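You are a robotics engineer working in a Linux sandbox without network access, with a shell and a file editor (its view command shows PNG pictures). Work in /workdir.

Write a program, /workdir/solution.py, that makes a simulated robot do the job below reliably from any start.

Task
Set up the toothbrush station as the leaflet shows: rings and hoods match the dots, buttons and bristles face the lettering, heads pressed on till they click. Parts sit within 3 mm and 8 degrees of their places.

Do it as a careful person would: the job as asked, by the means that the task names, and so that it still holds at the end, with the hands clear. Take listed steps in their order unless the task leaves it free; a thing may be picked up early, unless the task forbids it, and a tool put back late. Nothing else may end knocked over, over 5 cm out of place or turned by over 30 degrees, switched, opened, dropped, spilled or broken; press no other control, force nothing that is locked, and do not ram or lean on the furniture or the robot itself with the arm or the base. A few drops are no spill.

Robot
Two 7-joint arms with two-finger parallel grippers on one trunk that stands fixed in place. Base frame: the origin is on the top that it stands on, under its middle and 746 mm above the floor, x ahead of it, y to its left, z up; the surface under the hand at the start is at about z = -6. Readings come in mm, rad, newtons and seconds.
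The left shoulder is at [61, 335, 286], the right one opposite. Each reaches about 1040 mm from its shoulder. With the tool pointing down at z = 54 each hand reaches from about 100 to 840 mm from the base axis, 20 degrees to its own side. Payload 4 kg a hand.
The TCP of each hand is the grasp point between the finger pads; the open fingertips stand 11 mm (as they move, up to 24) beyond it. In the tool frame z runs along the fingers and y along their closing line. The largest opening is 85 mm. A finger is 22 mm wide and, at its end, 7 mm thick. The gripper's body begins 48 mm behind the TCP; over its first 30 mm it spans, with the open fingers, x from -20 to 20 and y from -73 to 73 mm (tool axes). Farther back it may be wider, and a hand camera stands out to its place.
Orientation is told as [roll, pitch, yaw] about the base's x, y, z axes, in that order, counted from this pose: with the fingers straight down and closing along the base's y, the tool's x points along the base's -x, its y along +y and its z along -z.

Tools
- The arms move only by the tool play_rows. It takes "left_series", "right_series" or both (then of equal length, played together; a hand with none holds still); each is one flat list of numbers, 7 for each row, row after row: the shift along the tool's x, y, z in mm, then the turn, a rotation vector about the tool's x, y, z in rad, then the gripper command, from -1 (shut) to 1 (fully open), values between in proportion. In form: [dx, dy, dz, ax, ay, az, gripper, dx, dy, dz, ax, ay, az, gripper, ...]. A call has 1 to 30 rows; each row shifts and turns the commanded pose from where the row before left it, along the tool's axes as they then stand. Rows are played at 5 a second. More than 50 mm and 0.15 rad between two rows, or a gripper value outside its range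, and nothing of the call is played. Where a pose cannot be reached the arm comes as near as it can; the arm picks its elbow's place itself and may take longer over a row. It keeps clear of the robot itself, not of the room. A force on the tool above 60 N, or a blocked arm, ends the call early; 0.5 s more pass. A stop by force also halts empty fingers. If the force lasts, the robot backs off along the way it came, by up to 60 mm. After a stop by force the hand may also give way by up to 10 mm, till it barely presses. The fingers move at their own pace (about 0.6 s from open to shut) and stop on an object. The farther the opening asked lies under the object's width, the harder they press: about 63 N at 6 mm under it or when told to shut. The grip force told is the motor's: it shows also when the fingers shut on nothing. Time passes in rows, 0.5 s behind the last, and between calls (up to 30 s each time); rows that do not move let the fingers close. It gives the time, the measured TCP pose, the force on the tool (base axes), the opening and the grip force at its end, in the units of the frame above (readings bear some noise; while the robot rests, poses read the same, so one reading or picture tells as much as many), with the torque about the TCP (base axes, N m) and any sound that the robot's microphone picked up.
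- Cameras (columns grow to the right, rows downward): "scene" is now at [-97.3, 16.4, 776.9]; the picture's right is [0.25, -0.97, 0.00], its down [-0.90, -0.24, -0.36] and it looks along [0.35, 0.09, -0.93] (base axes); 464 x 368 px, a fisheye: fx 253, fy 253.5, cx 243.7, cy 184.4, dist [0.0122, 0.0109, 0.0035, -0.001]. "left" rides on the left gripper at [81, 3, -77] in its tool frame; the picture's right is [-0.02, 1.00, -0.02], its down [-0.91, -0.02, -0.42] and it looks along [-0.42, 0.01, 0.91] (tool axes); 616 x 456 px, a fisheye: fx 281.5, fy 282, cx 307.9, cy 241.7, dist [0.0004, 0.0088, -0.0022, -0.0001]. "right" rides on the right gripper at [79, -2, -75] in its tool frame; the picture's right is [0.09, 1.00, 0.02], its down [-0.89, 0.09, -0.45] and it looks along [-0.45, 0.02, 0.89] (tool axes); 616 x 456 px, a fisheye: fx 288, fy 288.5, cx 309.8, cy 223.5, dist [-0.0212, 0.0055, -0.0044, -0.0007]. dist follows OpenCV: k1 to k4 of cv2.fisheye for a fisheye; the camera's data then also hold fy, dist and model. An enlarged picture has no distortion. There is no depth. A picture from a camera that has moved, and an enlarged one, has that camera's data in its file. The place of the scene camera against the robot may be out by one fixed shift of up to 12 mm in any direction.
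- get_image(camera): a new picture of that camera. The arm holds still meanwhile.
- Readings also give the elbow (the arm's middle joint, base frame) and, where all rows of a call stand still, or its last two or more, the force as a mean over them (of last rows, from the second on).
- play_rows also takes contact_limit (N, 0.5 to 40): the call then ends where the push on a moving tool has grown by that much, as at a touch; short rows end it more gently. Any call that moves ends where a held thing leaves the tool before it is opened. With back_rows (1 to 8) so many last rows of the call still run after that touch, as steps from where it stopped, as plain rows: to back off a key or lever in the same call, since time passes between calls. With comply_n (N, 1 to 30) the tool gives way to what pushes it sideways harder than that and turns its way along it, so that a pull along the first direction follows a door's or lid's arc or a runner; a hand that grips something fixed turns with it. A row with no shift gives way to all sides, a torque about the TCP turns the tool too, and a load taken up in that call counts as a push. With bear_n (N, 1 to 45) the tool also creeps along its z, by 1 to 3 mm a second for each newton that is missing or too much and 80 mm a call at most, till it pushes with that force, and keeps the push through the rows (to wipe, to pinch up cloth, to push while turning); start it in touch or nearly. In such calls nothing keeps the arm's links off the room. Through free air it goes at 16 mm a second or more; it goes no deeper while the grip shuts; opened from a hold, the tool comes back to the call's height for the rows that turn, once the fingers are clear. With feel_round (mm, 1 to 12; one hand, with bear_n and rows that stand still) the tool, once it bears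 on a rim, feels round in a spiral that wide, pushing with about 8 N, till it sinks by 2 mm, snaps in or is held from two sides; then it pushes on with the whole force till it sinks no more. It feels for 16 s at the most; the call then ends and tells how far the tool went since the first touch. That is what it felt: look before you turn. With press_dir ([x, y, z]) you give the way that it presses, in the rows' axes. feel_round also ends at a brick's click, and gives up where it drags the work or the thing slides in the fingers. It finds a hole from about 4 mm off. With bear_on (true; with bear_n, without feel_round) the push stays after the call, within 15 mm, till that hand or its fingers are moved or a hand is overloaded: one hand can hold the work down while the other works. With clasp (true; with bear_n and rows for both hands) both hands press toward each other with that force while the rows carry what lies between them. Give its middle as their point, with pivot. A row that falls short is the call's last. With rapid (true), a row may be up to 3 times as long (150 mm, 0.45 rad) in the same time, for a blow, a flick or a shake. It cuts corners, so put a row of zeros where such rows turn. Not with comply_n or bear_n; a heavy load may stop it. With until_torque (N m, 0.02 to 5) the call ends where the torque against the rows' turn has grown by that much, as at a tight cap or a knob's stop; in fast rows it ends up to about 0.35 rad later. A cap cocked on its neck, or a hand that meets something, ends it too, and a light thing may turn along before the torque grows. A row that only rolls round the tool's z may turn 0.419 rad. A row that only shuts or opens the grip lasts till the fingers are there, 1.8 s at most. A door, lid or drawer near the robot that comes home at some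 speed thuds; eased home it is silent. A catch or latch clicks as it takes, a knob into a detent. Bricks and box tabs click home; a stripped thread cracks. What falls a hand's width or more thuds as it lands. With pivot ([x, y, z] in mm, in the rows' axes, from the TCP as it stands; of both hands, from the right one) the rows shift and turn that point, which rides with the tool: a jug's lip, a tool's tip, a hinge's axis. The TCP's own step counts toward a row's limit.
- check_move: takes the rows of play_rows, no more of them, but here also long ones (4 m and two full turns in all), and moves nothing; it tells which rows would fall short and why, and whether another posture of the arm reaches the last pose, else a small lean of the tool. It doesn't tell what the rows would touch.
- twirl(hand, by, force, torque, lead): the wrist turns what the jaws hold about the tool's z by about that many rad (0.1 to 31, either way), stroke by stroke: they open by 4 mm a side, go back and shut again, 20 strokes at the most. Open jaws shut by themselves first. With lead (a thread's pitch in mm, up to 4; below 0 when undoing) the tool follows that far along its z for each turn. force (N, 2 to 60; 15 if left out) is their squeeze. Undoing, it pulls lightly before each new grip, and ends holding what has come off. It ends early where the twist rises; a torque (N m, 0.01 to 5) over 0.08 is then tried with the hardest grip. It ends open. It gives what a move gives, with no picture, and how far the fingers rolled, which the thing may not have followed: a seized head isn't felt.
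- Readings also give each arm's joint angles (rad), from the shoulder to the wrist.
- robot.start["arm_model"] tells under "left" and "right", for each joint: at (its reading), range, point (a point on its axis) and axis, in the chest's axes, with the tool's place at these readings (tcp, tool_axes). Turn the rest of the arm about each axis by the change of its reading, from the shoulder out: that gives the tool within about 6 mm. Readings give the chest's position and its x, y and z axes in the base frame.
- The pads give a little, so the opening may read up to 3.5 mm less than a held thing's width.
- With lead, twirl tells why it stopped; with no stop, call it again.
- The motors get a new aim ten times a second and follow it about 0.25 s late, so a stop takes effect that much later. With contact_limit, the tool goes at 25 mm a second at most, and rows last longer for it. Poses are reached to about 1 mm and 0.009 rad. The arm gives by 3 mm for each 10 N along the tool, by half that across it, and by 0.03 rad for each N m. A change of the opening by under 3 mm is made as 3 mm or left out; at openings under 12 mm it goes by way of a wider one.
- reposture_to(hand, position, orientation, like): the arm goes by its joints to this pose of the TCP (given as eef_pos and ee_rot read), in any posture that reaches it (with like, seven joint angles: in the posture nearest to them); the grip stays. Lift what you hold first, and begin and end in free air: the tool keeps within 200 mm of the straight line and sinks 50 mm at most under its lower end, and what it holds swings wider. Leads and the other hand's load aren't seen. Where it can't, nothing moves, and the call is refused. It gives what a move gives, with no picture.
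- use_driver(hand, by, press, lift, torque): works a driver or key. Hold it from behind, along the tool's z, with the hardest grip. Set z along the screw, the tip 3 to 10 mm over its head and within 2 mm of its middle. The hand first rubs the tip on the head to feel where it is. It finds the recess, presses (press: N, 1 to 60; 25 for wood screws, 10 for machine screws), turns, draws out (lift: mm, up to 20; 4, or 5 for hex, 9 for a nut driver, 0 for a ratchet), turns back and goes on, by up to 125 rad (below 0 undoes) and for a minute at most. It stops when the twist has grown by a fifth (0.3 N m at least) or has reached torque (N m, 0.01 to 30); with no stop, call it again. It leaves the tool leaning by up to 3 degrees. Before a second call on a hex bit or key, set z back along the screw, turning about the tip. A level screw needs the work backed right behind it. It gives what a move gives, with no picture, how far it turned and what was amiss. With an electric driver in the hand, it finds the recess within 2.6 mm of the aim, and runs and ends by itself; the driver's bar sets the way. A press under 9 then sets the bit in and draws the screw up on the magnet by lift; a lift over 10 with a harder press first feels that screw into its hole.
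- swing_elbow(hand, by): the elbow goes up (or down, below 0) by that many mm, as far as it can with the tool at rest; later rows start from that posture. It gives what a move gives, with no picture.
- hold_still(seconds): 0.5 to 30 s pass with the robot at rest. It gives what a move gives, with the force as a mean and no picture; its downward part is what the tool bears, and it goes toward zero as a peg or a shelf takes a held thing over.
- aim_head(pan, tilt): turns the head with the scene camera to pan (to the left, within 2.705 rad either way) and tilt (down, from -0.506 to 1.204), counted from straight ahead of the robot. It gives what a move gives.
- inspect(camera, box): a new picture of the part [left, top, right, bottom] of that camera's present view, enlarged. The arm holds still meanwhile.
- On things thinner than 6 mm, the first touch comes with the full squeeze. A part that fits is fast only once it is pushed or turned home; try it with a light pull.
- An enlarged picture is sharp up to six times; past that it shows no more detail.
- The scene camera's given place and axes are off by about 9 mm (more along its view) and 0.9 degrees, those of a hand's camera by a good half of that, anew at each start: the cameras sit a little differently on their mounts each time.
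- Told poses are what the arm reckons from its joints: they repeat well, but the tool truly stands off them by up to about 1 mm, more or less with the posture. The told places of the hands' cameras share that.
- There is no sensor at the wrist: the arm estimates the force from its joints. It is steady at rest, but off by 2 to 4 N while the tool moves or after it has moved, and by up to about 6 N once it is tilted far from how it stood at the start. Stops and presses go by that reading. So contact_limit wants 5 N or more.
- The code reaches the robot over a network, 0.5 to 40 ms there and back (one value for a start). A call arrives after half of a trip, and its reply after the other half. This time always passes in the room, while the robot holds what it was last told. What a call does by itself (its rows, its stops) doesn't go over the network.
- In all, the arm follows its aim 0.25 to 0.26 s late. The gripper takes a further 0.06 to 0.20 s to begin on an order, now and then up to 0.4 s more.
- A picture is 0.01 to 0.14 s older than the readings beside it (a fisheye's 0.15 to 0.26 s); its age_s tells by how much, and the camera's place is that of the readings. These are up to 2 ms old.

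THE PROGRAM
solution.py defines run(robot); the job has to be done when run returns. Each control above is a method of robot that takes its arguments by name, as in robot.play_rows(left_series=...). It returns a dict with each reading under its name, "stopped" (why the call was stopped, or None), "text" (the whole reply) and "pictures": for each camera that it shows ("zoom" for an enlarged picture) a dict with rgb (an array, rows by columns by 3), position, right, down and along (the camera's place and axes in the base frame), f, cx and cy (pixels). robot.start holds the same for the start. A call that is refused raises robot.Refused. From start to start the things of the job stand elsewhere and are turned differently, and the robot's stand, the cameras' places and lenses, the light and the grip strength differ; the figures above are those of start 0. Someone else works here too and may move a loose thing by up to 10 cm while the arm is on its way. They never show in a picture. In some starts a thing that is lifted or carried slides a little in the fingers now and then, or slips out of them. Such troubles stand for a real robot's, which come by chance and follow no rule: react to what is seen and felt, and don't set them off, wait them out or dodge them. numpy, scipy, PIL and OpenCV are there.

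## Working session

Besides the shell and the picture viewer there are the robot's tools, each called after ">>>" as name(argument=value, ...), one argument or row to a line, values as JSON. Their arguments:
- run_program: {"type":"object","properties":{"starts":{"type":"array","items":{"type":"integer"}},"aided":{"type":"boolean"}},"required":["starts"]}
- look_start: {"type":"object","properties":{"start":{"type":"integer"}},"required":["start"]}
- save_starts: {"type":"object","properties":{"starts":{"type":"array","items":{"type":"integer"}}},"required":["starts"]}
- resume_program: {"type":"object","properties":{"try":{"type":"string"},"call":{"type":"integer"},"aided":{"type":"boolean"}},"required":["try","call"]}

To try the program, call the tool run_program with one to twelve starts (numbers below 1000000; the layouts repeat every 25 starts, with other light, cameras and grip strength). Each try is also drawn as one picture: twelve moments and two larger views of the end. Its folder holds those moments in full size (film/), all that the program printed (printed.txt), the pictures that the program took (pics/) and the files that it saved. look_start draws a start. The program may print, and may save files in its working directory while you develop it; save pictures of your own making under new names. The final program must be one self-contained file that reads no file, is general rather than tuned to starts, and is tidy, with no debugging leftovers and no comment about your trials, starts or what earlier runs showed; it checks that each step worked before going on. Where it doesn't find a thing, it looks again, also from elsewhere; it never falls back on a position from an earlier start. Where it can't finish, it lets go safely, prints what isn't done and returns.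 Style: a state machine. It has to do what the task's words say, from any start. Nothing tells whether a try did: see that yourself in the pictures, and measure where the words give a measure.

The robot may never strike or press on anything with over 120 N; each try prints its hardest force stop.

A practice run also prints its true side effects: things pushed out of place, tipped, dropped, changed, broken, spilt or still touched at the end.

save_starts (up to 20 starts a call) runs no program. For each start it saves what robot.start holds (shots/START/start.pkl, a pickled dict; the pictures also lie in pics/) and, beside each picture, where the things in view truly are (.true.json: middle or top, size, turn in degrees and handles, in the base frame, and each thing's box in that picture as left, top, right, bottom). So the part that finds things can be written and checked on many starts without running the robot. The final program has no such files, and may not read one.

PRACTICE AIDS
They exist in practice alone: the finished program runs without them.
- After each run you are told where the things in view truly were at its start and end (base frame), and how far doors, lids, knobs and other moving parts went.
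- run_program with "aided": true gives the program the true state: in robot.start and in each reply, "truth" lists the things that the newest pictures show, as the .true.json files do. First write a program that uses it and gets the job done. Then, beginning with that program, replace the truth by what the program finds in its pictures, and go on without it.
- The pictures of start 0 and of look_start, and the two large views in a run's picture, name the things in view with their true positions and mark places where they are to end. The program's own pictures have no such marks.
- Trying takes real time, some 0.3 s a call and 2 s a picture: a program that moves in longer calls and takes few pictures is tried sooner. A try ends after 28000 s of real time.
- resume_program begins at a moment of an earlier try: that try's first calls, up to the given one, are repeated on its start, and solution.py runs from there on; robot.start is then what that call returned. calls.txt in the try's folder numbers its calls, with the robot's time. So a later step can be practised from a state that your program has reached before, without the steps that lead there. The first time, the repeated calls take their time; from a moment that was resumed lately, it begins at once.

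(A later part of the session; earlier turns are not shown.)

```bash
cd /workdir && cat src/i*.py src/j*.py
```

```text
# ---------------------------------------------------------------- choosing a grasp

TILTS = (0.0, -0.25, 0.25, -0.5, 0.5, -0.65, 0.65, -0.8, 0.8, -2.35, 2.35)
ROOM_TO_LEAN = np.array([[-200.0, -640.0], [600.0, 470.0]])

Grip = collections.namedtuple("Grip", "azimuth width point cost")

GRIPS = {
    "timer": [Grip(0, 24, (0, 0, 65), 0)],
    "beaker": [Grip(0, 53.5, (0, 0, 66), 0)],
    "ring": [Grip(0, 21.4, (0, 0, 4.4), 0)],
    "tray": [Grip(0, 31.6, (0, 0, 36), 0)],
    "hood": [Grip(0, 22.5, (0, 0, 17), 0), Grip(QUARTER, 19.3, (0, 0, 17), 0)],
    "handle": [Grip(quarters * QUARTER, (29, 26)[quarters % 2] - narrowing, (0, 0, z), cost)
               for z, narrowing, cost in ((105, 0, 0), (119, 0.8, 1.5), (129, 2.2, 3)) for quarters in range(4)],
    "head": [Grip(side * QUARTER, 11.5, (0, 0, 63), 0) for side in (-1, 1)],
}
# Grips that do for standing a part up, though not for seating it.
SPARE_GRIPS = {"head": [Grip(azimuth, 15.5, (0, -4.6, 63), 4) for azimuth in (0, np.pi)]}


class Move(collections.namedtuple("Move", "cost arm part spin grasp goal width opening")):
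    """How a part gets to a goal pose. grasp is the tool's pose in the part's frame, turned by the symmetry spin."""

    @property
    def pick(self):
        return self.part.pose @ self.spin @ self.grasp

    @property
    def clearance(self):
        """How far above the pick the open fingers are clear of the part."""
        return self.part.top + 8 - lowest_point(self.pick, self.opening)


def centred(held, grasp):
    """A part's pose in the tool's frame once the pads have squared it and brought it to their middle."""
    planned = inverse(grasp)
    return shift((held - planned)[:3, 3] * (1, 0, 1)) @ planned


class Prism:
    """The upright block with rounded corners that holds some points and all below them.

    berth is the room to be left round it for being known only roughly."""

    def __init__(self, points, berth=0.0):
        flat = points[:, :2].astype(np.float32)
        centre, size, angle = cv2.minAreaRect(flat)
        spare = max(size[0] * size[1] - cv2.contourArea(cv2.convexHull(flat)), 0)
        self.centre = np.array(centre)
        self.axes = turn(Z * np.radians(angle))[:2, :2]
        self.corner = min(np.sqrt(spare / (4 - np.pi)), min(size) / 2)
        self.core = np.array(size) / 2 - self.corner
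        self.top = points[:, 2].max()
        self.berth = berth

    def beside(self, points):
        offsets = np.abs((points[..., :2] - self.centre) @ self.axes) - self.core
        return norm(np.maximum(offsets, 0)) + np.minimum(offsets.max(-1), 0) - self.corner - self.berth

    def gap(self, points):
        """The least room between the block and points; heights are known well and count double."""
        above = 2 * (points[:, 2] - self.top) - self.berth
        low = above < 30
        return np.maximum(self.beside(points[low]), above[low]).min(initial=30.0)


def crowding(points, prisms):
    """The cost of coming so near to things; infinite at a touch."""
    low, high = points[:, :2].min(0), points[:, :2].max(0)
    cost = 0.0
    for prism in prisms:
        if norm(prism.centre - np.clip(prism.centre, low, high)) < norm(prism.core) + prism.corner + prism.berth + 15:
            gap = prism.gap(points)
            if gap < 1.5:
                return np.inf
            cost += (max(14 - gap, 0) / 7) ** 2
    return cost


def route(arm, goal, body, prisms, least):
    """Poses from above the tool to above a goal, just so high that body (tool frame) passes over all things."""
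    poses = arm.arc(goal)
    heights = []
    for pose in poses:
        points = apply(pose, body)
        rise = least - points[:, 2].min()
        for prism in prisms:
            rise = max(rise, prism.top + 22 - points[prism.beside(points) < 40, 2].min(initial=np.inf))
        while rise < 0 and arm.posture(shift(Z * rise) @ pose) is None:
            rise += 15
        heights.append(pose[2, 3] + rise)
    heights[0], heights[-1] = max(heights[0], arm.aim[2, 3]), max(heights[-1], goal[2, 3])
    heights = np.minimum(np.maximum.accumulate(heights), np.maximum.accumulate(heights[::-1])[::-1])
    steps = np.arange(len(poses))
    heights = (heights - 25 * np.abs(steps - steps[:, None])).max(1)
    return [at_height(pose, z) for pose, z in zip(poses, heights)]


def strain(arm, pose):
    """The cost of an arm's posture at a pose, to which it comes straight down; infinite out of reach."""
    overhead = None if arm.posture(pose) is None else arm.overhead(pose)
    if overhead is None:
        return np.inf
    above = [at_height(pose, min(pose[2, 3] + rise, 290)) for rise in (50, 110)]
    postures = [arm.posture(between) for between in (pose, *above, overhead)]
    if any(posture is None for posture in postures):
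        return np.inf
    _, _, _, bend, twist, _, roll = np.array(postures).T
    wrist = (arm.wrist(pose) + arm.shoulder)[:2]
    low, high = np.minimum(ROOM_TO_LEAN[0], pose[:2, 3] - 40), np.maximum(ROOM_TO_LEAN[1], pose[:2, 3] + 40)
    if np.ptp(roll) > 2 or (wrist < low).any() or (wrist > high).any():
        return np.inf
    return (4 * max(bend.max() - 2.3, 0) + 2 * max(0.9 - bend.min(), 0) + 2 * max(np.abs(roll).max() - 2.2, 0)
            + max(np.abs(twist).max() - 1.0, 0) + norm(arm.wrist(pose)) / 500
            + 6 * sum(not apart(pose, failed, 30, 0.4) for failed in arm.failed))


def spins(kind):
    return [turn(Z * 2 * np.pi * index / SYMMETRY[kind]) for index in range(SYMMETRY[kind])]


def cheapest(options, extra):
    """The (cost, option) that is least once extra(option) is added to the costs, or (inf, None)."""
    best = np.inf, None
    for cost, option in sorted(options, key=lambda entry: entry[0]):
        if cost >= best[0]:
            break
        best = min(best, (cost + extra(option), option), key=lambda entry: entry[0])
    return best


def plan_place(arm, goals, grasp, width, pick, prisms):
    """The (cost, goal) at which a part that is held so can best be let go, or (inf, None)."""
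    places = []
    for goal in goals:
        place = goal @ grasp
        reach = strain(arm, place)
        if reach < np.inf and abs(place[2, 1]) < 0.3 and place[2, 2] < -0.55:
            places.append((reach + 0.3 * abs(arm.posture(place)[6] - arm.posture(pick, strict=False)[6]), goal))
    return cheapest(places, lambda goal: crowding(apply(goal @ grasp, hand_skin(round(width + 7))), prisms))


def plan_move(arm, part, grips, goals, prisms, bound):
    """The best Move by which an arm brings a part to one of the goal poses, or None."""
    def hindrance(option):
        _, pose, opening = option
        sight = np.linspace(part.middle, (pose @ arm.mount)[:3, 3] + Z * 20, 24)[3:]
        return crowding(apply(pose, hand_skin(opening)), prisms) + min(crowding(sight, prisms), 30 / part.shape.radius)

    best = None
    for tilt, grip in itertools.product(TILTS, grips):
        cost = grip.cost + 3 * abs(tilt) + (tilt != 0)
        if cost >= bound:
            continue
        width = grip.width * part.scale
        shut = hand_skin(round(width))
        grasp = hand_pose(np.array(grip.point) * part.scale, grip.azimuth, tilt) @ shift(Z * (11 - tip_reach(width)))
        picks = []
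        for spin in spins(part.kind):
            pick = part.pose @ spin @ grasp
            if abs(pick[2, 1]) > 0.3 or pick[2, 2] > -0.55:
                continue
            pick = shift(Z * max(part.bottom + 2 - apply(pick, shut)[:, 2].min(), 0)) @ pick
            reach = strain(arm, pick) + 10 * abs(pick[2, 1])
            picks += [(reach + extra, (spin, pick, round(width + room))) for room, extra in ((14, 0), (7, 0.7))]
        pick_cost, choice = cheapest(picks, hindrance)
        if cost + pick_cost >= bound:
            continue
        spin, pick, opening = choice
        grasp = inverse(part.pose @ spin) @ pick
        place_cost, goal = plan_place(arm, goals, grasp, width, pick, prisms)
        if cost + pick_cost + place_cost < bound:
            bound = cost + pick_cost + place_cost
            best = Move(bound, arm, part, spin, grasp, goal, width, opening)
    return best


def rock(arm, foot, axis, cycles, twist=0.0, rise=0.0, swivel=0.0):
    """Rocks a held handle about an axis through its foot while turning it, raising it or swivelling it to and fro."""
    arm.move(*(shift(foot + Z * rise * share) @ turn(axis * 0.06 * np.sin(2 * np.pi * cycles * share))
               @ turn(Z * (twist * share + swivel * np.sin(6 * np.pi * share))) @ shift(-foot) @ arm.aim
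               for share in np.linspace(0, 1, 8 * cycles + 1)))


def untwist(handle, rack):
    """The turn that frees a handle, which jams in its socket unless it stands about square; 0 if it is free."""
    askew = wrap(yaw_of(handle.pose) - yaw_of(rack.pose), np.pi)
    askew, play = (askew, 0.25) if abs(askew) < 1 else (wrap(askew, QUARTER), 0.07)
    return -askew - 0.04 * np.sign(askew) if abs(askew) > play else 0.0
# ---------------------------------------------------------------- what is where

TABLE = np.array([[-80.0, -680.0], [760.0, 620.0]])
TRUNK = [lathe("foot", (-10, 50), (45, 50)), Solid("block", corners((-80, 50), (-35, 35), (45, 112))),
         Solid("mast", corners((-100, 25), (-25, 25), (112, 800)))]


def area_round(points, margin):
    return np.array([points[:, :2].min(0) - margin, points[:, :2].max(0) + margin])


class Scene:
    """The parts, and the props among which they stand: station, leaflet, board and rack."""

    def __init__(self, station, shoulders):
        self.robot = TRUNK + [lathe("arm", (-300, 55), (55, 55)).moved(shift(shoulder)) for shoulder in shoulders]
        self.props = {"station": station}
        self.parts = []
        self.table = station.pose[2, 3]

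    @property
    def station(self):
        return self.props["station"]

    def things(self, *but):
        return [thing for thing in (*self.props.values(), *self.parts) if thing not in but]

    def blockers(self, thing, *but):
        """The solids that may hide some of a thing."""
        near = [other for other in self.things(thing, *but)
                if norm(other.middle - thing.middle) < 2 * other.shape.radius + thing.shape.radius + 60]
        return self.robot + [solid for other in near for solid in other.solids()]

    def prisms(self, *but):
        """The room that a hand has to keep out of."""
        prisms = [Prism(solid.points, 5) for solid in self.robot]
        for thing in self.things(*but):
            if thing.kind == "leaflet":
                prisms += [Prism(thing.point(corners((-210, 210), (y, 186), [38 + 1.73 * y])), 6)
                           for y in range(0, 150, 19)]
            else:
                prisms += [Prism(solid.points) for solid in thing.solids()]
        return prisms

    def find_leaflet(self, views):
        """The leaflet stands beyond the station."""
        model, best = resting(Thing("leaflet", 1.0, np.eye(4)), -Z), 0.35
        for place in self.station.point(corners((-270, -90, 90, 270), (240, 400), [0])):
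            thing = model.at(shift(place) @ model.pose)
            thing, standout = close_in(thing, best_views(thing, views, 12), period=2 * np.pi)
            if standout > best:
                best = standout
                self.props["leaflet"] = fit(thing, best_views(thing, views, 12), (5, 5, 0, 0, 0, 0.05), reach=6)

    def find_board(self, views):
        """The board is the wooden rectangle of about its size."""
        step, size = 2.0, np.ptp(SHAPES["board"].points, axis=0)
        wood = (coverage("wood", views, TABLE, step, [self.table + size[2]]) > 0.4).astype(np.uint8)
        for operation, cells in ((cv2.MORPH_OPEN, 3), (cv2.MORPH_CLOSE, 21), (cv2.MORPH_OPEN, 41)):
            wood = cv2.morphologyEx(wood, operation, cv2.getStructuringElement(cv2.MORPH_ELLIPSE, (cells, cells)))
        for border in cv2.findContours(wood, cv2.RETR_EXTERNAL, cv2.CHAIN_APPROX_NONE)[0]:
            centre, sides, angle = cv2.minAreaRect(border)
            scale = np.r_[max(sides) * step, min(sides) * step, size[2]] / size
            if np.abs(scale - 1).max() < 0.25:
                yaw = np.radians(angle) + QUARTER * (sides[0] < sides[1])
                self.props["board"] = Thing("board", scale, standing((*(TABLE[0] + step * np.array(centre)), self.table), yaw))

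    def find_rack(self, handle, views):
        """Finds the rack round a handle that stands in it. If it has turned, so have the other handles."""
        foot, old = handle.pose[:3, 3], self.rack_of(handle)
        model = Thing("rack", self.station.scale, np.eye(4))
        sockets = [apply(inverse(old.pose), foot)] if old else model.point(RACK_SOCKETS[:2])
        yaws = yaw_of(old.pose) + np.arange(-1, 1, 0.05) if old else np.arange(0, 2 * np.pi, 0.05)
        guesses = [model.at(at_height(standing(foot, yaw) @ shift(-socket), self.table)) for socket in sockets for yaw in yaws]
        views = best_views(handle, views, 6, self.robot)
        standouts = np.array([contrast(guess, views, np.zeros((1, 3)), 4)[0] for guess in guesses])
        if standouts.max() > 0.25:
            rack = fit(guesses[standouts.argmax()], views, (2, 2, 0, 0, 0, 0.03), self.blockers(handle, old) + handle.solids())
            for part in self.parts if old else ():
                if part is not handle and self.rack_of(part):
                    part.pose = rack.pose @ inverse(old.pose) @ part.pose
            self.props["rack"] = rack

    def floors(self, model, area):
        """Where a part may rest: (height, area, test of a place) for the table and the top of each prop."""
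        tops = {kind: Prism(prop.points()) for kind, prop in self.props.items()}
        yield self.table, area, lambda place: all(top.beside(place) > -8 for top in tops.values())
        if model.kind == "handle" and lean_of(model.pose) < 0.1:
            yield self.table + RACK_SOCKETS[0, 2] * model.scale, area, lambda place: tops["station"].beside(place) > 0
        for kind in tops.keys() - {"leaflet"}:
            within = np.clip(area_round(self.props[kind].points(), 25), *area)
            if np.ptp(within, axis=0).min() > 20:
                yield tops[kind].top, within, lambda place, top=tops[kind]: top.beside(place) < 10

    def find_parts(self, kind, colour, count, views, area, sides):
        """Adds up to count more parts of a kind that rest on one of these sides. Returns those found."""
        rated = []
        for side in sides:
            model = resting(Thing(kind, self.station.scale, np.eye(4), colour), side)
            period = 2 * np.pi / (SYMMETRY[kind] if side[2] else 1)
            for z, within, bears in self.floors(model, area):
                for place in blobs(model, views, within, z, count + 4):
                    thing = model.at(shift(place + Z * z) @ model.pose)
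                    if not bears(place) or self.taken(thing):
                        continue
                    some, blockers = best_views(thing, views, 5, self.robot), self.blockers(thing)
                    thing, standout = close_in(thing, some, blockers, period)
                    if standout > 0.15:
                        thing = fit(thing, some, ON_SUPPORT, blockers, reach=2)
                        edges = agreement(thing, some, blockers)[0]
                        rated.append((edges + standout / 2, thing))
        found = []
        self.rated = sorted(rated, key=lambda entry: -entry[0])
        for rating, thing in self.rated:
            if len(found) < count and rating > 0.62 and not self.taken(thing):
                found.append(thing)
                self.parts.append(thing)
        for thing in found:
            thing.pose = oriented(thing, best_views(thing, views, 10, self.robot), self.blockers(thing)).pose
        return found

    def free_poses(self, part, side):
        """Poses of a part resting on that side, at a few places on the table with room round them."""
        plane = grid(np.arange(120, 460, 20), np.arange(-440, 400, 20), self.table)
        room = np.min([prism.beside(plane) - prism.top / 12 for prism in self.prisms()], 0)
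        rest = resting(part, side).pose
        return [standing(plane[index], yaw) @ rest for index in peaks(room, 4, 35, 8) for yaw in np.arange(12) * np.pi / 6]

    def taken(self, thing):
        """Whether a known part or the robot fills the place of this one."""
        solids = self.robot + [solid for part in self.parts for solid in part.solids()]
        return (any(norm(part.middle - thing.middle) < 13 for part in self.parts)
                or any(solid.hides(thing.middle[None], thing.middle + Z, 3)[0] for solid in solids))

    def rack_of(self, part):
        """The rack, if this part stands in it."""
        rack = self.props.get("rack")
        return rack if rack and Prism(rack.points()).gap(part.point([(0, 0, 5)])) < 0 else None

    def rack_rose(self, view, handle, rise):
        """Whether a view shows that the rack came along with a handle that was raised so far."""
        rack = self.props["rack"]
        foot = handle.pose[:3, 3]
        ends = rack.point([(-112, 0, 0), (112, 0, 0)])
        hinge = ends[norm(ends - foot).argmax()]
        tipped = shift(hinge) @ turn(np.cross(foot - hinge, Z) * rise / norm(foot - hinge) ** 2) @ shift(-hinge)
        guesses = [rack, rack.at(tipped @ rack.pose), rack.at(shift(Z * rise) @ rack.pose)]
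        seen = best_fit(guesses, [view], (2, 2, 1, 0.02, 0.01, 0.03), self.blockers(rack), shift(foot))
        return (apply(seen.pose @ inverse(rack.pose), foot) - foot)[2] > rise / 2

    def in_sight(self, thing, view):
        """The share of a thing's contour that other things leave open to a view."""
        return len(contour(thing, view, self.blockers(thing)).points) / (len(contour(thing, view).points) + 1)

    def track(self, thing, views, spread):
        """Fits a thing anew if the last view that can show it has it about there. Returns False if it hasn't."""
        views = [view for view in views if self.in_sight(thing, view) > 0.3]
        if not views:
            return True
        blockers = self.blockers(thing)
        found = best_fit([thing, close_in(thing, views, blockers)[0]], views, spread, blockers)
        edges, paint = agreement(found, views[-1:], blockers)
        there = edges > 0.5 and paint > 0.15
        if there:
            thing.pose = found.pose
        return there

    def gone(self, thing, view):
        """Whether a view shows a thing's place clearly, and empty."""
        if view.shows(thing.points()).mean() < 0.9 or self.in_sight(thing, view) < 0.7:
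            return False
        blockers = self.blockers(thing)
        edges, paint = agreement(fit(thing, [view], ON_SUPPORT, blockers), [view], blockers)
        return edges + paint / 2 < 0.35

    def register(self, view):
        """Moves a view so that it shows the station where that is known to be."""
        seen = fit(self.station, [view], STATION_PLAY, self.blockers(self.station))
        view.told = self.station.pose @ inverse(seen.pose) @ view.told
        view.settle()
```

```bash
cd /workdir && cat src/k*.py
```

```text
# ---------------------------------------------------------------- the job

STEPS = (("timer", "tray"), ("beaker",), ("handle",), ("ring",), ("head",), ("hood",))
# How far a part goes into or over its host, how far short of that it is already caught by it,
# from how far above it is aimed, and how far under its width the fingers are told to shut.
Handling = collections.namedtuple("Handling", "entry slack hover squeeze")
HANDLING = {"timer": Handling(22, 10, 20, 5), "tray": Handling(22, 10, 20, 5), "beaker": Handling(22, 10, 20, 5),
            "handle": Handling(22, 10, 65, 8), "ring": Handling(33, 7, 18, 4), "head": Handling(24, 19, 20, 11),
            "hood": Handling(25, 10, 20, 4)}
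# Camera places over one half of the table (x, y, azimuth), and toward a spot (distance, azimuth, tilt).
LOOKOUTS = ((170, 460, QUARTER), (430, 410, 0.0), (410, 130, 0.0), (170, 110, -QUARTER))
CLOSE_LOOKS = ((330, -2.6, -0.1), (380, -QUARTER, 0.2), (290, -0.2, -0.42), (320, 1.2, -0.1))
SEARCH_LOOKS = ((400, -2.6, -0.1), (430, -QUARTER, 0.1), (380, -0.2, -0.42), (400, 1.2, -0.1))
FRONT_LOOKS = ((320, -2.6, 0.2), (320, -3.5, 0.2))
TILES = corners((70, 320, 570), (-510, -255, 0, 255, 510), [20])
MOST_TRIES = 10
MOST_SHIFTS = 4
MOST_MISSES = 6
MOST_SURVEYS = 6
MOST_HALTS = 40

State = enum.Enum("State", "PREPARE SURVEY CALIBRATE FIND CHOOSE APPROACH GRASP TWIST LIFT CARRY AIM INSERT PRESS "
                           "RELEASE VERIFY INSPECT SEARCH RECOVER FINISH DONE")


class Seat:
    """A part's place, at an offset from its host: the station, or the part in the seat below."""

    def __init__(self, kind, offset, colour=None, below=None, after=None):
        self.kind = kind
        self.offset = np.array(offset, float)
        self.position = self.offset + (below.position if below else 0)
        self.colour = colour
        self.below = below
        self.after = after or below
        self.part = None
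        self.inspected = False
        self.tries = 0

    def __str__(self):
        return f"{self.colour} {self.kind}" if self.colour else self.kind

    @property
    def ready(self):
        return self.part is None and self.tries < MOST_TRIES and (self.after is None or self.after.part is not None)

    def takes(self, part):
        return (part.kind, part.colour) == (self.kind, self.colour)

    def stack(self):
        """The seats under this one, and this one."""
        return (self.after.stack() if self.after else []) + [self]

    def goal(self, station):
        on_part = self.below and self.below.part
        return standing(on_part.point(self.offset) if on_part else station.point(self.position), yaw_of(station.pose))

    def holds(self, part, station):
        """Whether a part sits well in this seat. A handle is at first held to half of what the task allows."""
        goal = self.goal(station)
        askew = wrap(yaw_of(part.pose) - yaw_of(goal), 2 * np.pi / SYMMETRY[self.kind]) * (SYMMETRY[self.kind] <= 2)
        angle = 0.07 if self.kind == "handle" and not self.inspected else 0.12
        return norm(part.middle - part.at(goal).middle) < 2.9 and max(abs(askew), lean_of(part.pose)) < angle

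    def bed(self, station):
        """A part that sits well stands upright at its seat's height, more exactly than a picture tells."""
        self.part.pose = standing((*self.part.point((0, 0, self.part.shape.middle[2]))[:2], self.goal(station)[2, 3]),
                                  yaw_of(self.part.pose))


def seats_for(colours):
    """All seats in the leaflet's order, for the dots' colours from left to right."""
    wells = [Seat(kind, (*at, WELL_FLOOR)) for kind, at, _ in WELLS]
    handles = [seat for seat in wells if seat.kind == "handle"]
    rings = [Seat("ring", (0, 0, 128), colours[COLUMNS.index(seat.offset[0])], seat) for seat in handles]
    heads = [Seat("head", (0, 0, 137.3), None, ring.below, ring) for ring in rings]
    hoods = [Seat("hood", (0, -4.25, 52.3), ring.colour, head) for ring, head in zip(rings, heads)]
    return wells + rings + heads + hoods


class Job:
    """The state machine. Each state is the method of its name, which returns the next state."""

    def __init__(self, robot):
        self.robot = robot
        self.arms = [Arm(robot, name) for name in ("left", "right")]
        self.arm = self.arms[0]  # the arm at work; the other one is parked
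        self.scene = None
        self.seats = []
        self.move = None         # the planned Move of a part
        self.seat = None         # the seat that it goes to; None if it is only set down
        self.held = None         # its pose in the tool's frame while it is gripped
        self.origin = None       # its pose when it was lifted
        self.goal = None         # the pose at which it is to be let go
        self.lost = []           # parts that are no longer where they were
        self.vacated = []        # the places where parts have been missed
        self.views = []          # those of the latest survey
        self.shifts = collections.Counter()  # how often each part has been moved other than to its seat
        self.surveys = 0
        self.halts = 0
        self.misses = 0

    def run(self):
        state = State.PREPARE
        while state is not State.DONE:
            try:
                state = getattr(self, state.name.lower())()
            except (Halted, self.robot.Refused):
                self.halts += 1
                state = State.RECOVER if self.halts < MOST_HALTS else State.FINISH

    # -------- getting about

    def other(self, arm):
        return self.arms[arm is self.arms[0]]

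    def parking(self, arm):
        middle = self.scene.station.middle[1] if self.scene else 0.0
        return hand_pose((260, np.clip(middle + arm.side * 400, -500, 420), 350), 0)

    def park(self, arm):
        if apart(arm.aim, self.parking(arm), 5, 0.1):
            arm.move(arm.arc(arm.aim)[0])
            arm.swing(self.parking(arm))

    def engage(self, arm):
        self.park(self.other(arm))
        self.arm = arm

    def travel(self, goal, *load):
        """Brings the tool over all things to above a goal; higher while some part is unaccounted for."""
        body = hand_skin(round(max(self.arm.opening, self.arm.asked)))[::3]
        body = np.vstack([body, *(apply(self.held, part.shape.points) for part in load)])
        prisms = self.scene.prisms(*load)[len(self.scene.robot):]
        self.arm.follow(route(self.arm, goal, body, prisms, 185 if self.missing() else 100))

    def look_round(self, spot, radius, looks):
        """Views of a spot from those of several sides that the hand can get to."""
        arm, views = self.arm, []
        for distance, azimuth, tilt in looks:
            pose = arm.viewpoint(spot, distance, arm.side * azimuth, tilt)
            prisms = self.obstacles(arm) if self.scene else []
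            if strain(arm, pose) < np.inf and not crowding(apply(pose, hand_skin(round(FULL_OPENING))), prisms):
                arm.move(arm.arc(pose)[0])
                arm.asked = FULL_OPENING
                arm.follow([*arm.arc(pose), pose])
                views.append(arm.look(ball(spot, radius)))
        return views

    # -------- keeping track of the parts

    def loose(self):
        return [part for part in self.scene.parts if all(seat.part is not part for seat in self.seats)]

    def missing(self):
        """How many parts of each (kind, colour) are still to be found."""
        return (collections.Counter((seat.kind, seat.colour) for seat in self.seats)
                - collections.Counter((part.kind, part.colour) for part in self.scene.parts))

    def find_missing(self, views, area, fallen):
        for (kind, colour), count in sorted(self.missing().items(), key=lambda item: -SHAPES[item[0][0]].radius):
            sides = (-Z, *SIDES[kind]) if fallen or kind == "hood" else (-Z,)
            for part in self.scene.find_parts(kind, colour, count, views, area, sides):
                if kind == "handle" and lean_of(part.pose) < 0.1 and not self.scene.rack_of(part):
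                    self.scene.find_rack(part, views)

    def lose(self, part):
        self.scene.parts.remove(part)
        self.lost.append(part)
        self.vacated.append(part.middle)
        return State.SEARCH

    def holding(self):
        return self.arm.opening > max(self.arm.asked + 1, self.move.width - 5)

    @property
    def place(self):
        """The tool's pose that brings the held part to its goal."""
        return self.goal @ inverse(self.held)

    # -------- planning

    def obstacles(self, arm, *but):
        return self.scene.prisms(*but) + [Prism(outline(800, 100, at=self.parking(self.other(arm))[:2, 3]))]

    def plan(self, parts, grips, goals, *but):
        """The best Move of one of the parts to one of the goals, or None."""
        best = None
        for part, arm in sorted(itertools.product(parts, self.arms), key=lambda pair: -pair[1].side * pair[0].middle[1]):
            prisms = self.obstacles(arm, part, *but)
            best = plan_move(arm, part, grips, goals, prisms, best.cost if best else np.inf) or best
        return best

    def plan_twist(self, seat):
        """A Move that frees a handle in the rack. The others still weigh the rack down then."""
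        for part in self.loose():
            rack = self.scene.rack_of(part)
            if seat.takes(part) and rack and untwist(part, rack) and self.shifts[part] < MOST_SHIFTS:
                move = self.plan([part], GRIPS[part.kind], [spun(part, untwist(part, rack)).pose])
                if move:
                    return move
        return None

    def plan_seating(self, seat):
        """A Move of a loose part straight into a seat. One that is nearly there already goes first."""
        goal = seat.goal(self.scene.station)
        parts = [part for part in self.loose() if seat.takes(part)]
        parts = [part for part in parts if not apart(part.pose, goal, 25, np.pi)] or parts
        covered = [seat.below.part] if seat.kind == "hood" else []
        return self.plan(parts, GRIPS[seat.kind], [goal @ spin for spin in spins(seat.kind)], *covered)

    def plan_detour(self, seat):
        """A Move to a free spot: of a part for a seat, to be taken anew from there, or of one that is in its way."""
        parts = [part for part in self.loose() if seat.takes(part)]
        neighbours = [other for other in self.loose() if any(0 < norm(other.middle - part.middle) < 110 for part in parts)]
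        for part in sorted(parts + neighbours, key=self.shifts.__getitem__):
            for side in (-Z, X, -X, Y, -Y) if lean_of(part.pose) > 1 else (-Z,):
                grips = GRIPS[part.kind] + SPARE_GRIPS.get(part.kind, [])
                move = self.shifts[part] < MOST_SHIFTS and self.plan([part], grips, self.scene.free_poses(part, side))
                if move:
                    return move
        return None

    # -------- states

    def prepare(self):
        for arm in self.arms:
            arm.move(at_height(arm.aim, max(arm.aim[2, 3], 310)),
                     shift((320, arm.shoulder[1], 350) - arm.aim[:3, 3]) @ arm.aim)
        self.robot.aim_head(pan=0.0, tilt=1.05)
        self.park(self.arm)
        return State.SURVEY

    def survey(self):
        """Both hands look over the table, each time from somewhat different places."""
        swerve = 0.15 * ((self.surveys + 1) // 2) * (-1) ** self.surveys
        self.surveys += 1
        self.views = []
        for arm in self.arms:
            self.engage(arm)
            self.park(arm)
            arm.asked = FULL_OPENING
            for x, y, azimuth in LOOKOUTS:
                spot = np.array([x, arm.side * y, 0.0])
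                pose = arm.viewpoint(spot, 440, arm.side * azimuth + swerve, -0.42)
                arm.move(*arm.arc(pose), pose, settle=2)
                self.views.append(arm.look(ball(spot, 400)))
                self.views += [arm.look(tile + corners((-150, 150), (-150, 150), [0])) for tile in TILES if arm.faces(tile)]
        return State.FIND if self.scene else State.CALIBRATE

    def calibrate(self):
        """Finds the station. Its dots, seen from all round, show how the hands' cameras sit."""
        again = State.SURVEY if self.surveys < MOST_SURVEYS else State.FINISH
        options = list(filter(None, (find_station(view, STATION_TOP - 5) for view in self.views)))
        if not options:
            return again
        station = max(options, key=lambda one: sum(not apart(one.pose, other.pose, 20, 0.1) for other in options))
        for arm in self.arms[::-1]:
            self.engage(arm)
            self.views += self.look_round(station.point(DOTS.mean(0)), 115, CLOSE_LOOKS)
        for reach in (20, 5):
            sightings = read_dots(self.views, station, reach)
            if len({(view.camera, index) for view, index, *_ in sightings}) < len(self.arms) * len(DOTS):
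                return again
            station, misfit = fit_cameras(sightings, station)
        if misfit > 2:
            return again
        balance(self.views, station)
        self.scene = Scene(station, [arm.shoulder for arm in self.arms])
        self.seats = seats_for(dot_colours(sightings))
        return State.FIND

    def find(self):
        """Finds the props and the parts in the survey's views."""
        self.park(self.arm)
        self.scene.find_leaflet(self.views)
        self.scene.find_board(self.views)
        for fallen in (False, True):
            self.find_missing(self.views, TABLE, fallen)
        self.views = []
        return State.CHOOSE

    def choose(self):
        """Plans the next move of the first step that isn't done. Each step is inspected before the next."""
        for kinds in STEPS:
            seats = [seat for seat in self.seats if seat.kind in kinds]
            ready = [seat for seat in seats if seat.ready]
            for planner, seat in itertools.product((self.plan_twist, self.plan_seating, self.plan_detour), ready):
                self.move = planner(seat)
                if self.move:
                    self.seat = seat if planner == self.plan_seating else None
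                    seat.tries += planner != self.plan_twist
                    self.shifts[self.move.part] += self.seat is None
                    return State.APPROACH
            if any(seat.part and not seat.inspected for seat in seats):
                return State.INSPECT
            if any(self.missing()[seat.kind, seat.colour] for seat in ready) and self.surveys < MOST_SURVEYS:
                return State.SURVEY
        return State.FINISH

    def approach(self):
        """Comes down over the part, looking twice whether it and its neighbours are still there."""
        arm, part = self.move.arm, self.move.part
        self.engage(arm)
        arm.asked = self.move.opening
        planned = self.move.pick
        self.travel(planned)
        views = [arm.look(ball(part.middle, 120))]
        for other in self.loose():
            doubted = any(norm(other.middle - spot) < 12 for spot in self.vacated)
            if norm(other.middle - part.middle) < 180 and not doubted and self.scene.gone(other, views[0]):
                return self.lose(other)
        self.scene.track(part, views, ON_SUPPORT)
        if apart(planned, self.move.pick, 9, 0.25):
            return State.CHOOSE
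        arm.move(shift(Z * self.move.clearance) @ self.move.pick, speed=100, settle=2)
        views.append(arm.look(ball(part.middle, part.shape.radius + 12)))
        if part.kind == "hood":
            part.pose = oriented(part, views, self.scene.blockers(part)).pose
        if not self.scene.track(part, views, NEARBY):
            return self.lose(part)
        return State.CHOOSE if apart(planned, self.move.pick, 9, 0.25) else State.GRASP

    def grasp(self):
        """Shuts the fingers on the part; their opening has to be its width then."""
        arm, part, pick = self.arm, self.move.part, self.move.pick
        above = shift(Z * self.move.clearance) @ pick
        arm.move(above, speed=50)
        arm.feel(pick)
        if (arm.pose - pick)[2, 3] < 3:
            arm.grip(self.move.width - HANDLING[part.kind].squeeze)
            if self.holding() and arm.opening < self.move.width + 2:
                self.held = centred(inverse(arm.pose) @ part.pose @ self.move.spin, self.move.grasp)
                self.goal, self.origin = self.move.goal, arm.pose @ self.held
                self.misses = arm.clicks = 0
                if self.scene.rack_of(part.at(self.goal)):
                    return State.TWIST
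                return State.LIFT if apart(self.origin, self.goal, 20, 0.3) else State.INSERT
            arm.grip(self.move.opening)
        arm.failed.append(pick)
        arm.move(above, speed=60)
        return self.lose(part)

    def twist(self):
        """Turns a handle in its socket, rocking it and pressing it down so that the rack stays."""
        arm, part = self.arm, self.move.part
        rack = self.scene.props["rack"]
        angle = wrap(yaw_of(self.goal) - yaw_of(self.origin))
        stages = int(abs(angle) / 0.27) + 1
        for _ in range(stages):
            arm.bear(33)
            rock(arm, part.point((0, 0, -2)), rack.pose[:3, 0], 3, twist=angle / stages)
        arm.ease()
        return State.RELEASE

    def lift(self):
        """Raises the part. A handle is drawn by stages; if the rack comes along, it is put back and worked loose."""
        arm, part, start = self.arm, self.move.part, self.arm.aim
        rack = self.scene.rack_of(part)
        if not rack:
            arm.move(shift(Z * 30) @ start, speed=40)
            return State.CARRY if self.holding() else State.RECOVER
        if self.misses:
            rock(arm, part.point((0, 0, 9)), rack.pose[:3, 0], 12, rise=20, swivel=0.12)
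        for rise in (24, 34) if self.misses else (12, 30):
            arm.move(shift(Z * rise) @ start, speed=30, settle=1)
            part.pose = arm.pose @ self.held
            if not self.holding():
                return State.RECOVER
            if self.scene.rack_rose(arm.look(rack.points()), part, rise):
                arm.feel(start)
                part.pose = self.origin
                return self.miss(State.LIFT, 3)
        self.misses = 0
        return State.CARRY

    def carry(self):
        self.travel(self.place, self.move.part)
        return State.AIM if self.holding() else State.RECOVER

    def aim(self):
        """Hovers over the goal and sees how the part hangs in the fingers and where its host stands."""
        arm, part, seat = self.arm, self.move.part, self.seat
        entry, hover, _ = HANDLING[part.kind]
        arm.move(shift(Z * (entry * part.scale + hover)) @ self.place, speed=100, settle=2)
        part.pose = arm.pose @ self.held
        view = arm.look(np.vstack([ball(part.middle, part.shape.radius + 5), ball(self.goal[:3, 3] + Z * 10, 38)]))
        slid = [part.at(shift(Z * -drop) @ arm.pose @ turn(Y * angle) @ self.held)
                for drop in (0, 3, 6, 10, 14) for angle in (0, -0.07, 0.07, -0.16, 0.16)]
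        blockers = self.scene.blockers(part)
        seen = best_fit(slid, [view], IN_HAND, blockers, arm.pose)
        if agreement(seen, [view], blockers)[0] > 0.6:
            part.pose, self.held = seen.pose, inverse(arm.pose) @ seen.pose
        if seat:
            host, play = (seat.below.part, HOST_PLAY) if seat.below else (self.scene.station, STATION_PLAY)
            host = fit(host, [view], play, self.scene.blockers(host), shift(host.point(seat.offset)))
            self.goal = standing(host.point(seat.offset), yaw_of(self.goal))
        unsure = unit(arm.pose[:3, 0] * (1, 1, 0))
        self.goal = shift(unsure * 1.5 * (self.misses // 2) * (-1) ** self.misses) @ self.goal
        return State.INSERT

    def insert(self):
        """Lowers the part till it is borne. It has to have gone all the way by then."""
        arm, part = self.arm, self.move.part
        arm.move(at_height(self.place, max(arm.aim[2, 3], self.place[2, 3] + 4)), speed=25, turn_speed=0.2)
        borne = arm.feel(shift(Z * -9) @ self.place)
        short = (arm.pose - self.place)[2, 3]
        if not self.holding() or not self.seat:
            return State.RELEASE
        if borne and short < HANDLING[part.kind].slack:
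            return State.PRESS if part.kind == "head" else State.RELEASE
        return self.miss(State.AIM, 2 - borne) if apart(self.origin, self.goal, 20, 0.3) else State.RELEASE

    def miss(self, again, weight=1):
        """Counts a failed go. After too many, the part is set down: on a free spot, or where it came from."""
        self.misses += weight
        if self.misses < MOST_MISSES:
            return again
        arm, part = self.arm, self.move.part
        arm.failed.append(arm.pose)
        stuck = again is State.LIFT or not self.seat
        if self.seat and self.seat.after:
            self.seat.after.inspected = False
        self.seat, self.goal, self.misses = None, arm.pose @ self.held if stuck else self.origin, 0
        if stuck:
            return State.INSERT
        goal = plan_place(arm, self.scene.free_poses(part, -Z), inverse(self.held), self.move.width, arm.pose,
                          self.obstacles(arm, part))[1]
        self.goal = self.goal if goal is None else goal
        return State.CARRY

    def press(self):
        """Pushes the head on, harder and harder, till it clicks."""
        arm = self.arm
        for _ in range(22):
            if arm.force[2] > (12 if arm.clicks else 49):
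                break
            arm.move(shift(Z * -2) @ arm.aim, speed=12)
        arm.ease()
        return State.RELEASE

    def release(self):
        arm, part = self.arm, self.move.part
        arm.grip(self.move.width + 8)
        top = max(part.at(pose).top for pose in (arm.pose @ self.held, self.goal))
        part.pose, self.held = self.goal, None
        if self.seat:
            self.seat.part, self.seat.inspected = part, False
        arm.move(shift(Z * (top + 12 - lowest_point(arm.pose, arm.asked))) @ arm.aim, speed=80, settle=2)
        return State.VERIFY

    def verify(self):
        """Sees whether the part stayed where it was let go; of a handle in the rack, how both are turned now."""
        part = self.move.part
        if self.scene.rack_of(part):
            front = yaw_of(part.pose) - QUARTER
            views = self.look_round(part.middle, 150, [(330, self.arm.side * (front + aside), 0.1) for aside in (-0.7, 0.7)])
            if views:
                self.scene.find_rack(part, views)
                part.pose = oriented(part, views, self.scene.blockers(part)).pose
            return State.CHOOSE
        there = self.scene.track(part, [self.arm.look(ball(part.middle, part.shape.radius + 18))], NEARBY)
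        if self.seat:
            return State.CHOOSE if there and self.seat.holds(part, self.scene.station) else State.INSPECT
        return State.CHOOSE if there else self.lose(part)

    def inspect(self):
        """Looks at newly seated parts, and those under them, from the front. One that sits badly counts as loose."""
        station = self.scene.station
        stacks = [seat.stack() for seat in self.seats if seat.part and not seat.inspected]
        seats = [seat for seat in self.seats if seat.part and any(seat in stack for stack in stacks)]
        points = np.vstack([seat.part.points() for seat in seats] + [station.point(DOTS)])
        spot = (points.min(0) + points.max(0)) / 2
        views = []
        for arm in (self.arm, self.other(self.arm)):
            if len(views) < 2:
                self.engage(arm)
                views += self.look_round(spot, norm(points - spot).max() + 10, FRONT_LOOKS)
        for view in views:
            self.scene.register(view)
        for seat in seats:
            part, blockers = seat.part, self.scene.blockers(seat.part)
            rises = np.linspace(0, HANDLING[part.kind].entry, 6)
            seen = best_fit([part.at(shift(Z * rise) @ part.pose) for rise in rises], views, IN_SEAT, blockers)
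            if part.kind == "handle" and not seat.holds(seen, station):
                seen = fit(oriented(seen, views, blockers), views, IN_SEAT, blockers)
            part.pose = seen.pose
            if views and agreement(part, views, blockers)[0] < 0.5:
                seat.part = None
                self.lose(part)
            elif seat.holds(part, station):
                seat.bed(station)
            elif seat.tries < MOST_TRIES:
                seat.part = None
            seat.inspected = True
        return State.SEARCH if self.lost else State.CHOOSE

    def search(self):
        """Looks round where parts were last seen, and over the whole table if that doesn't do."""
        while self.lost:
            spot = self.lost.pop().middle * (1, 1, 0)
            self.engage(self.arms[int(spot[1] < self.scene.station.middle[1])])
            self.find_missing(self.look_round(spot, 170, SEARCH_LOOKS), area_round(spot[None], 170), True)
        return State.SURVEY if self.missing() and self.surveys < MOST_SURVEYS else State.CHOOSE

    def recover(self):
        """Goes on after a move that was cut short or a part that left the fingers."""
        arm = self.arm
        if not self.scene:
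            return State.SURVEY if self.surveys < MOST_SURVEYS else State.FINISH
        if self.held is None:
            if self.move:
                arm.failed.append(self.move.pick)
            return State.SEARCH if self.lost else State.CHOOSE
        arm.grip(arm.asked)
        if self.holding():
            return self.miss(State.CARRY, 3)
        if norm((arm.pose - self.place)[:2, 3]) < 8:
            return State.RELEASE
        self.move.part.pose, self.held = arm.pose @ self.held, None
        arm.grip(self.move.opening)
        return self.lose(self.move.part)

    def finish(self):
        """Sets down what is still held, takes the hands away and tells what isn't done."""
        with contextlib.suppress(Halted, self.robot.Refused):
            if self.held is not None:
                self.arm.feel(at_height(self.arm.aim, self.scene.table))
                self.arm.grip(self.move.opening)
            self.park(self.arm)
        undone = [str(seat) for seat in self.seats if seat.part is None] if self.scene else ["any part (no station seen)"]
        print("Not in place: " + ", ".join(undone) if undone else "The toothbrush station is set up.")
        return State.DONE


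def run(robot):
    Job(robot).run()
```

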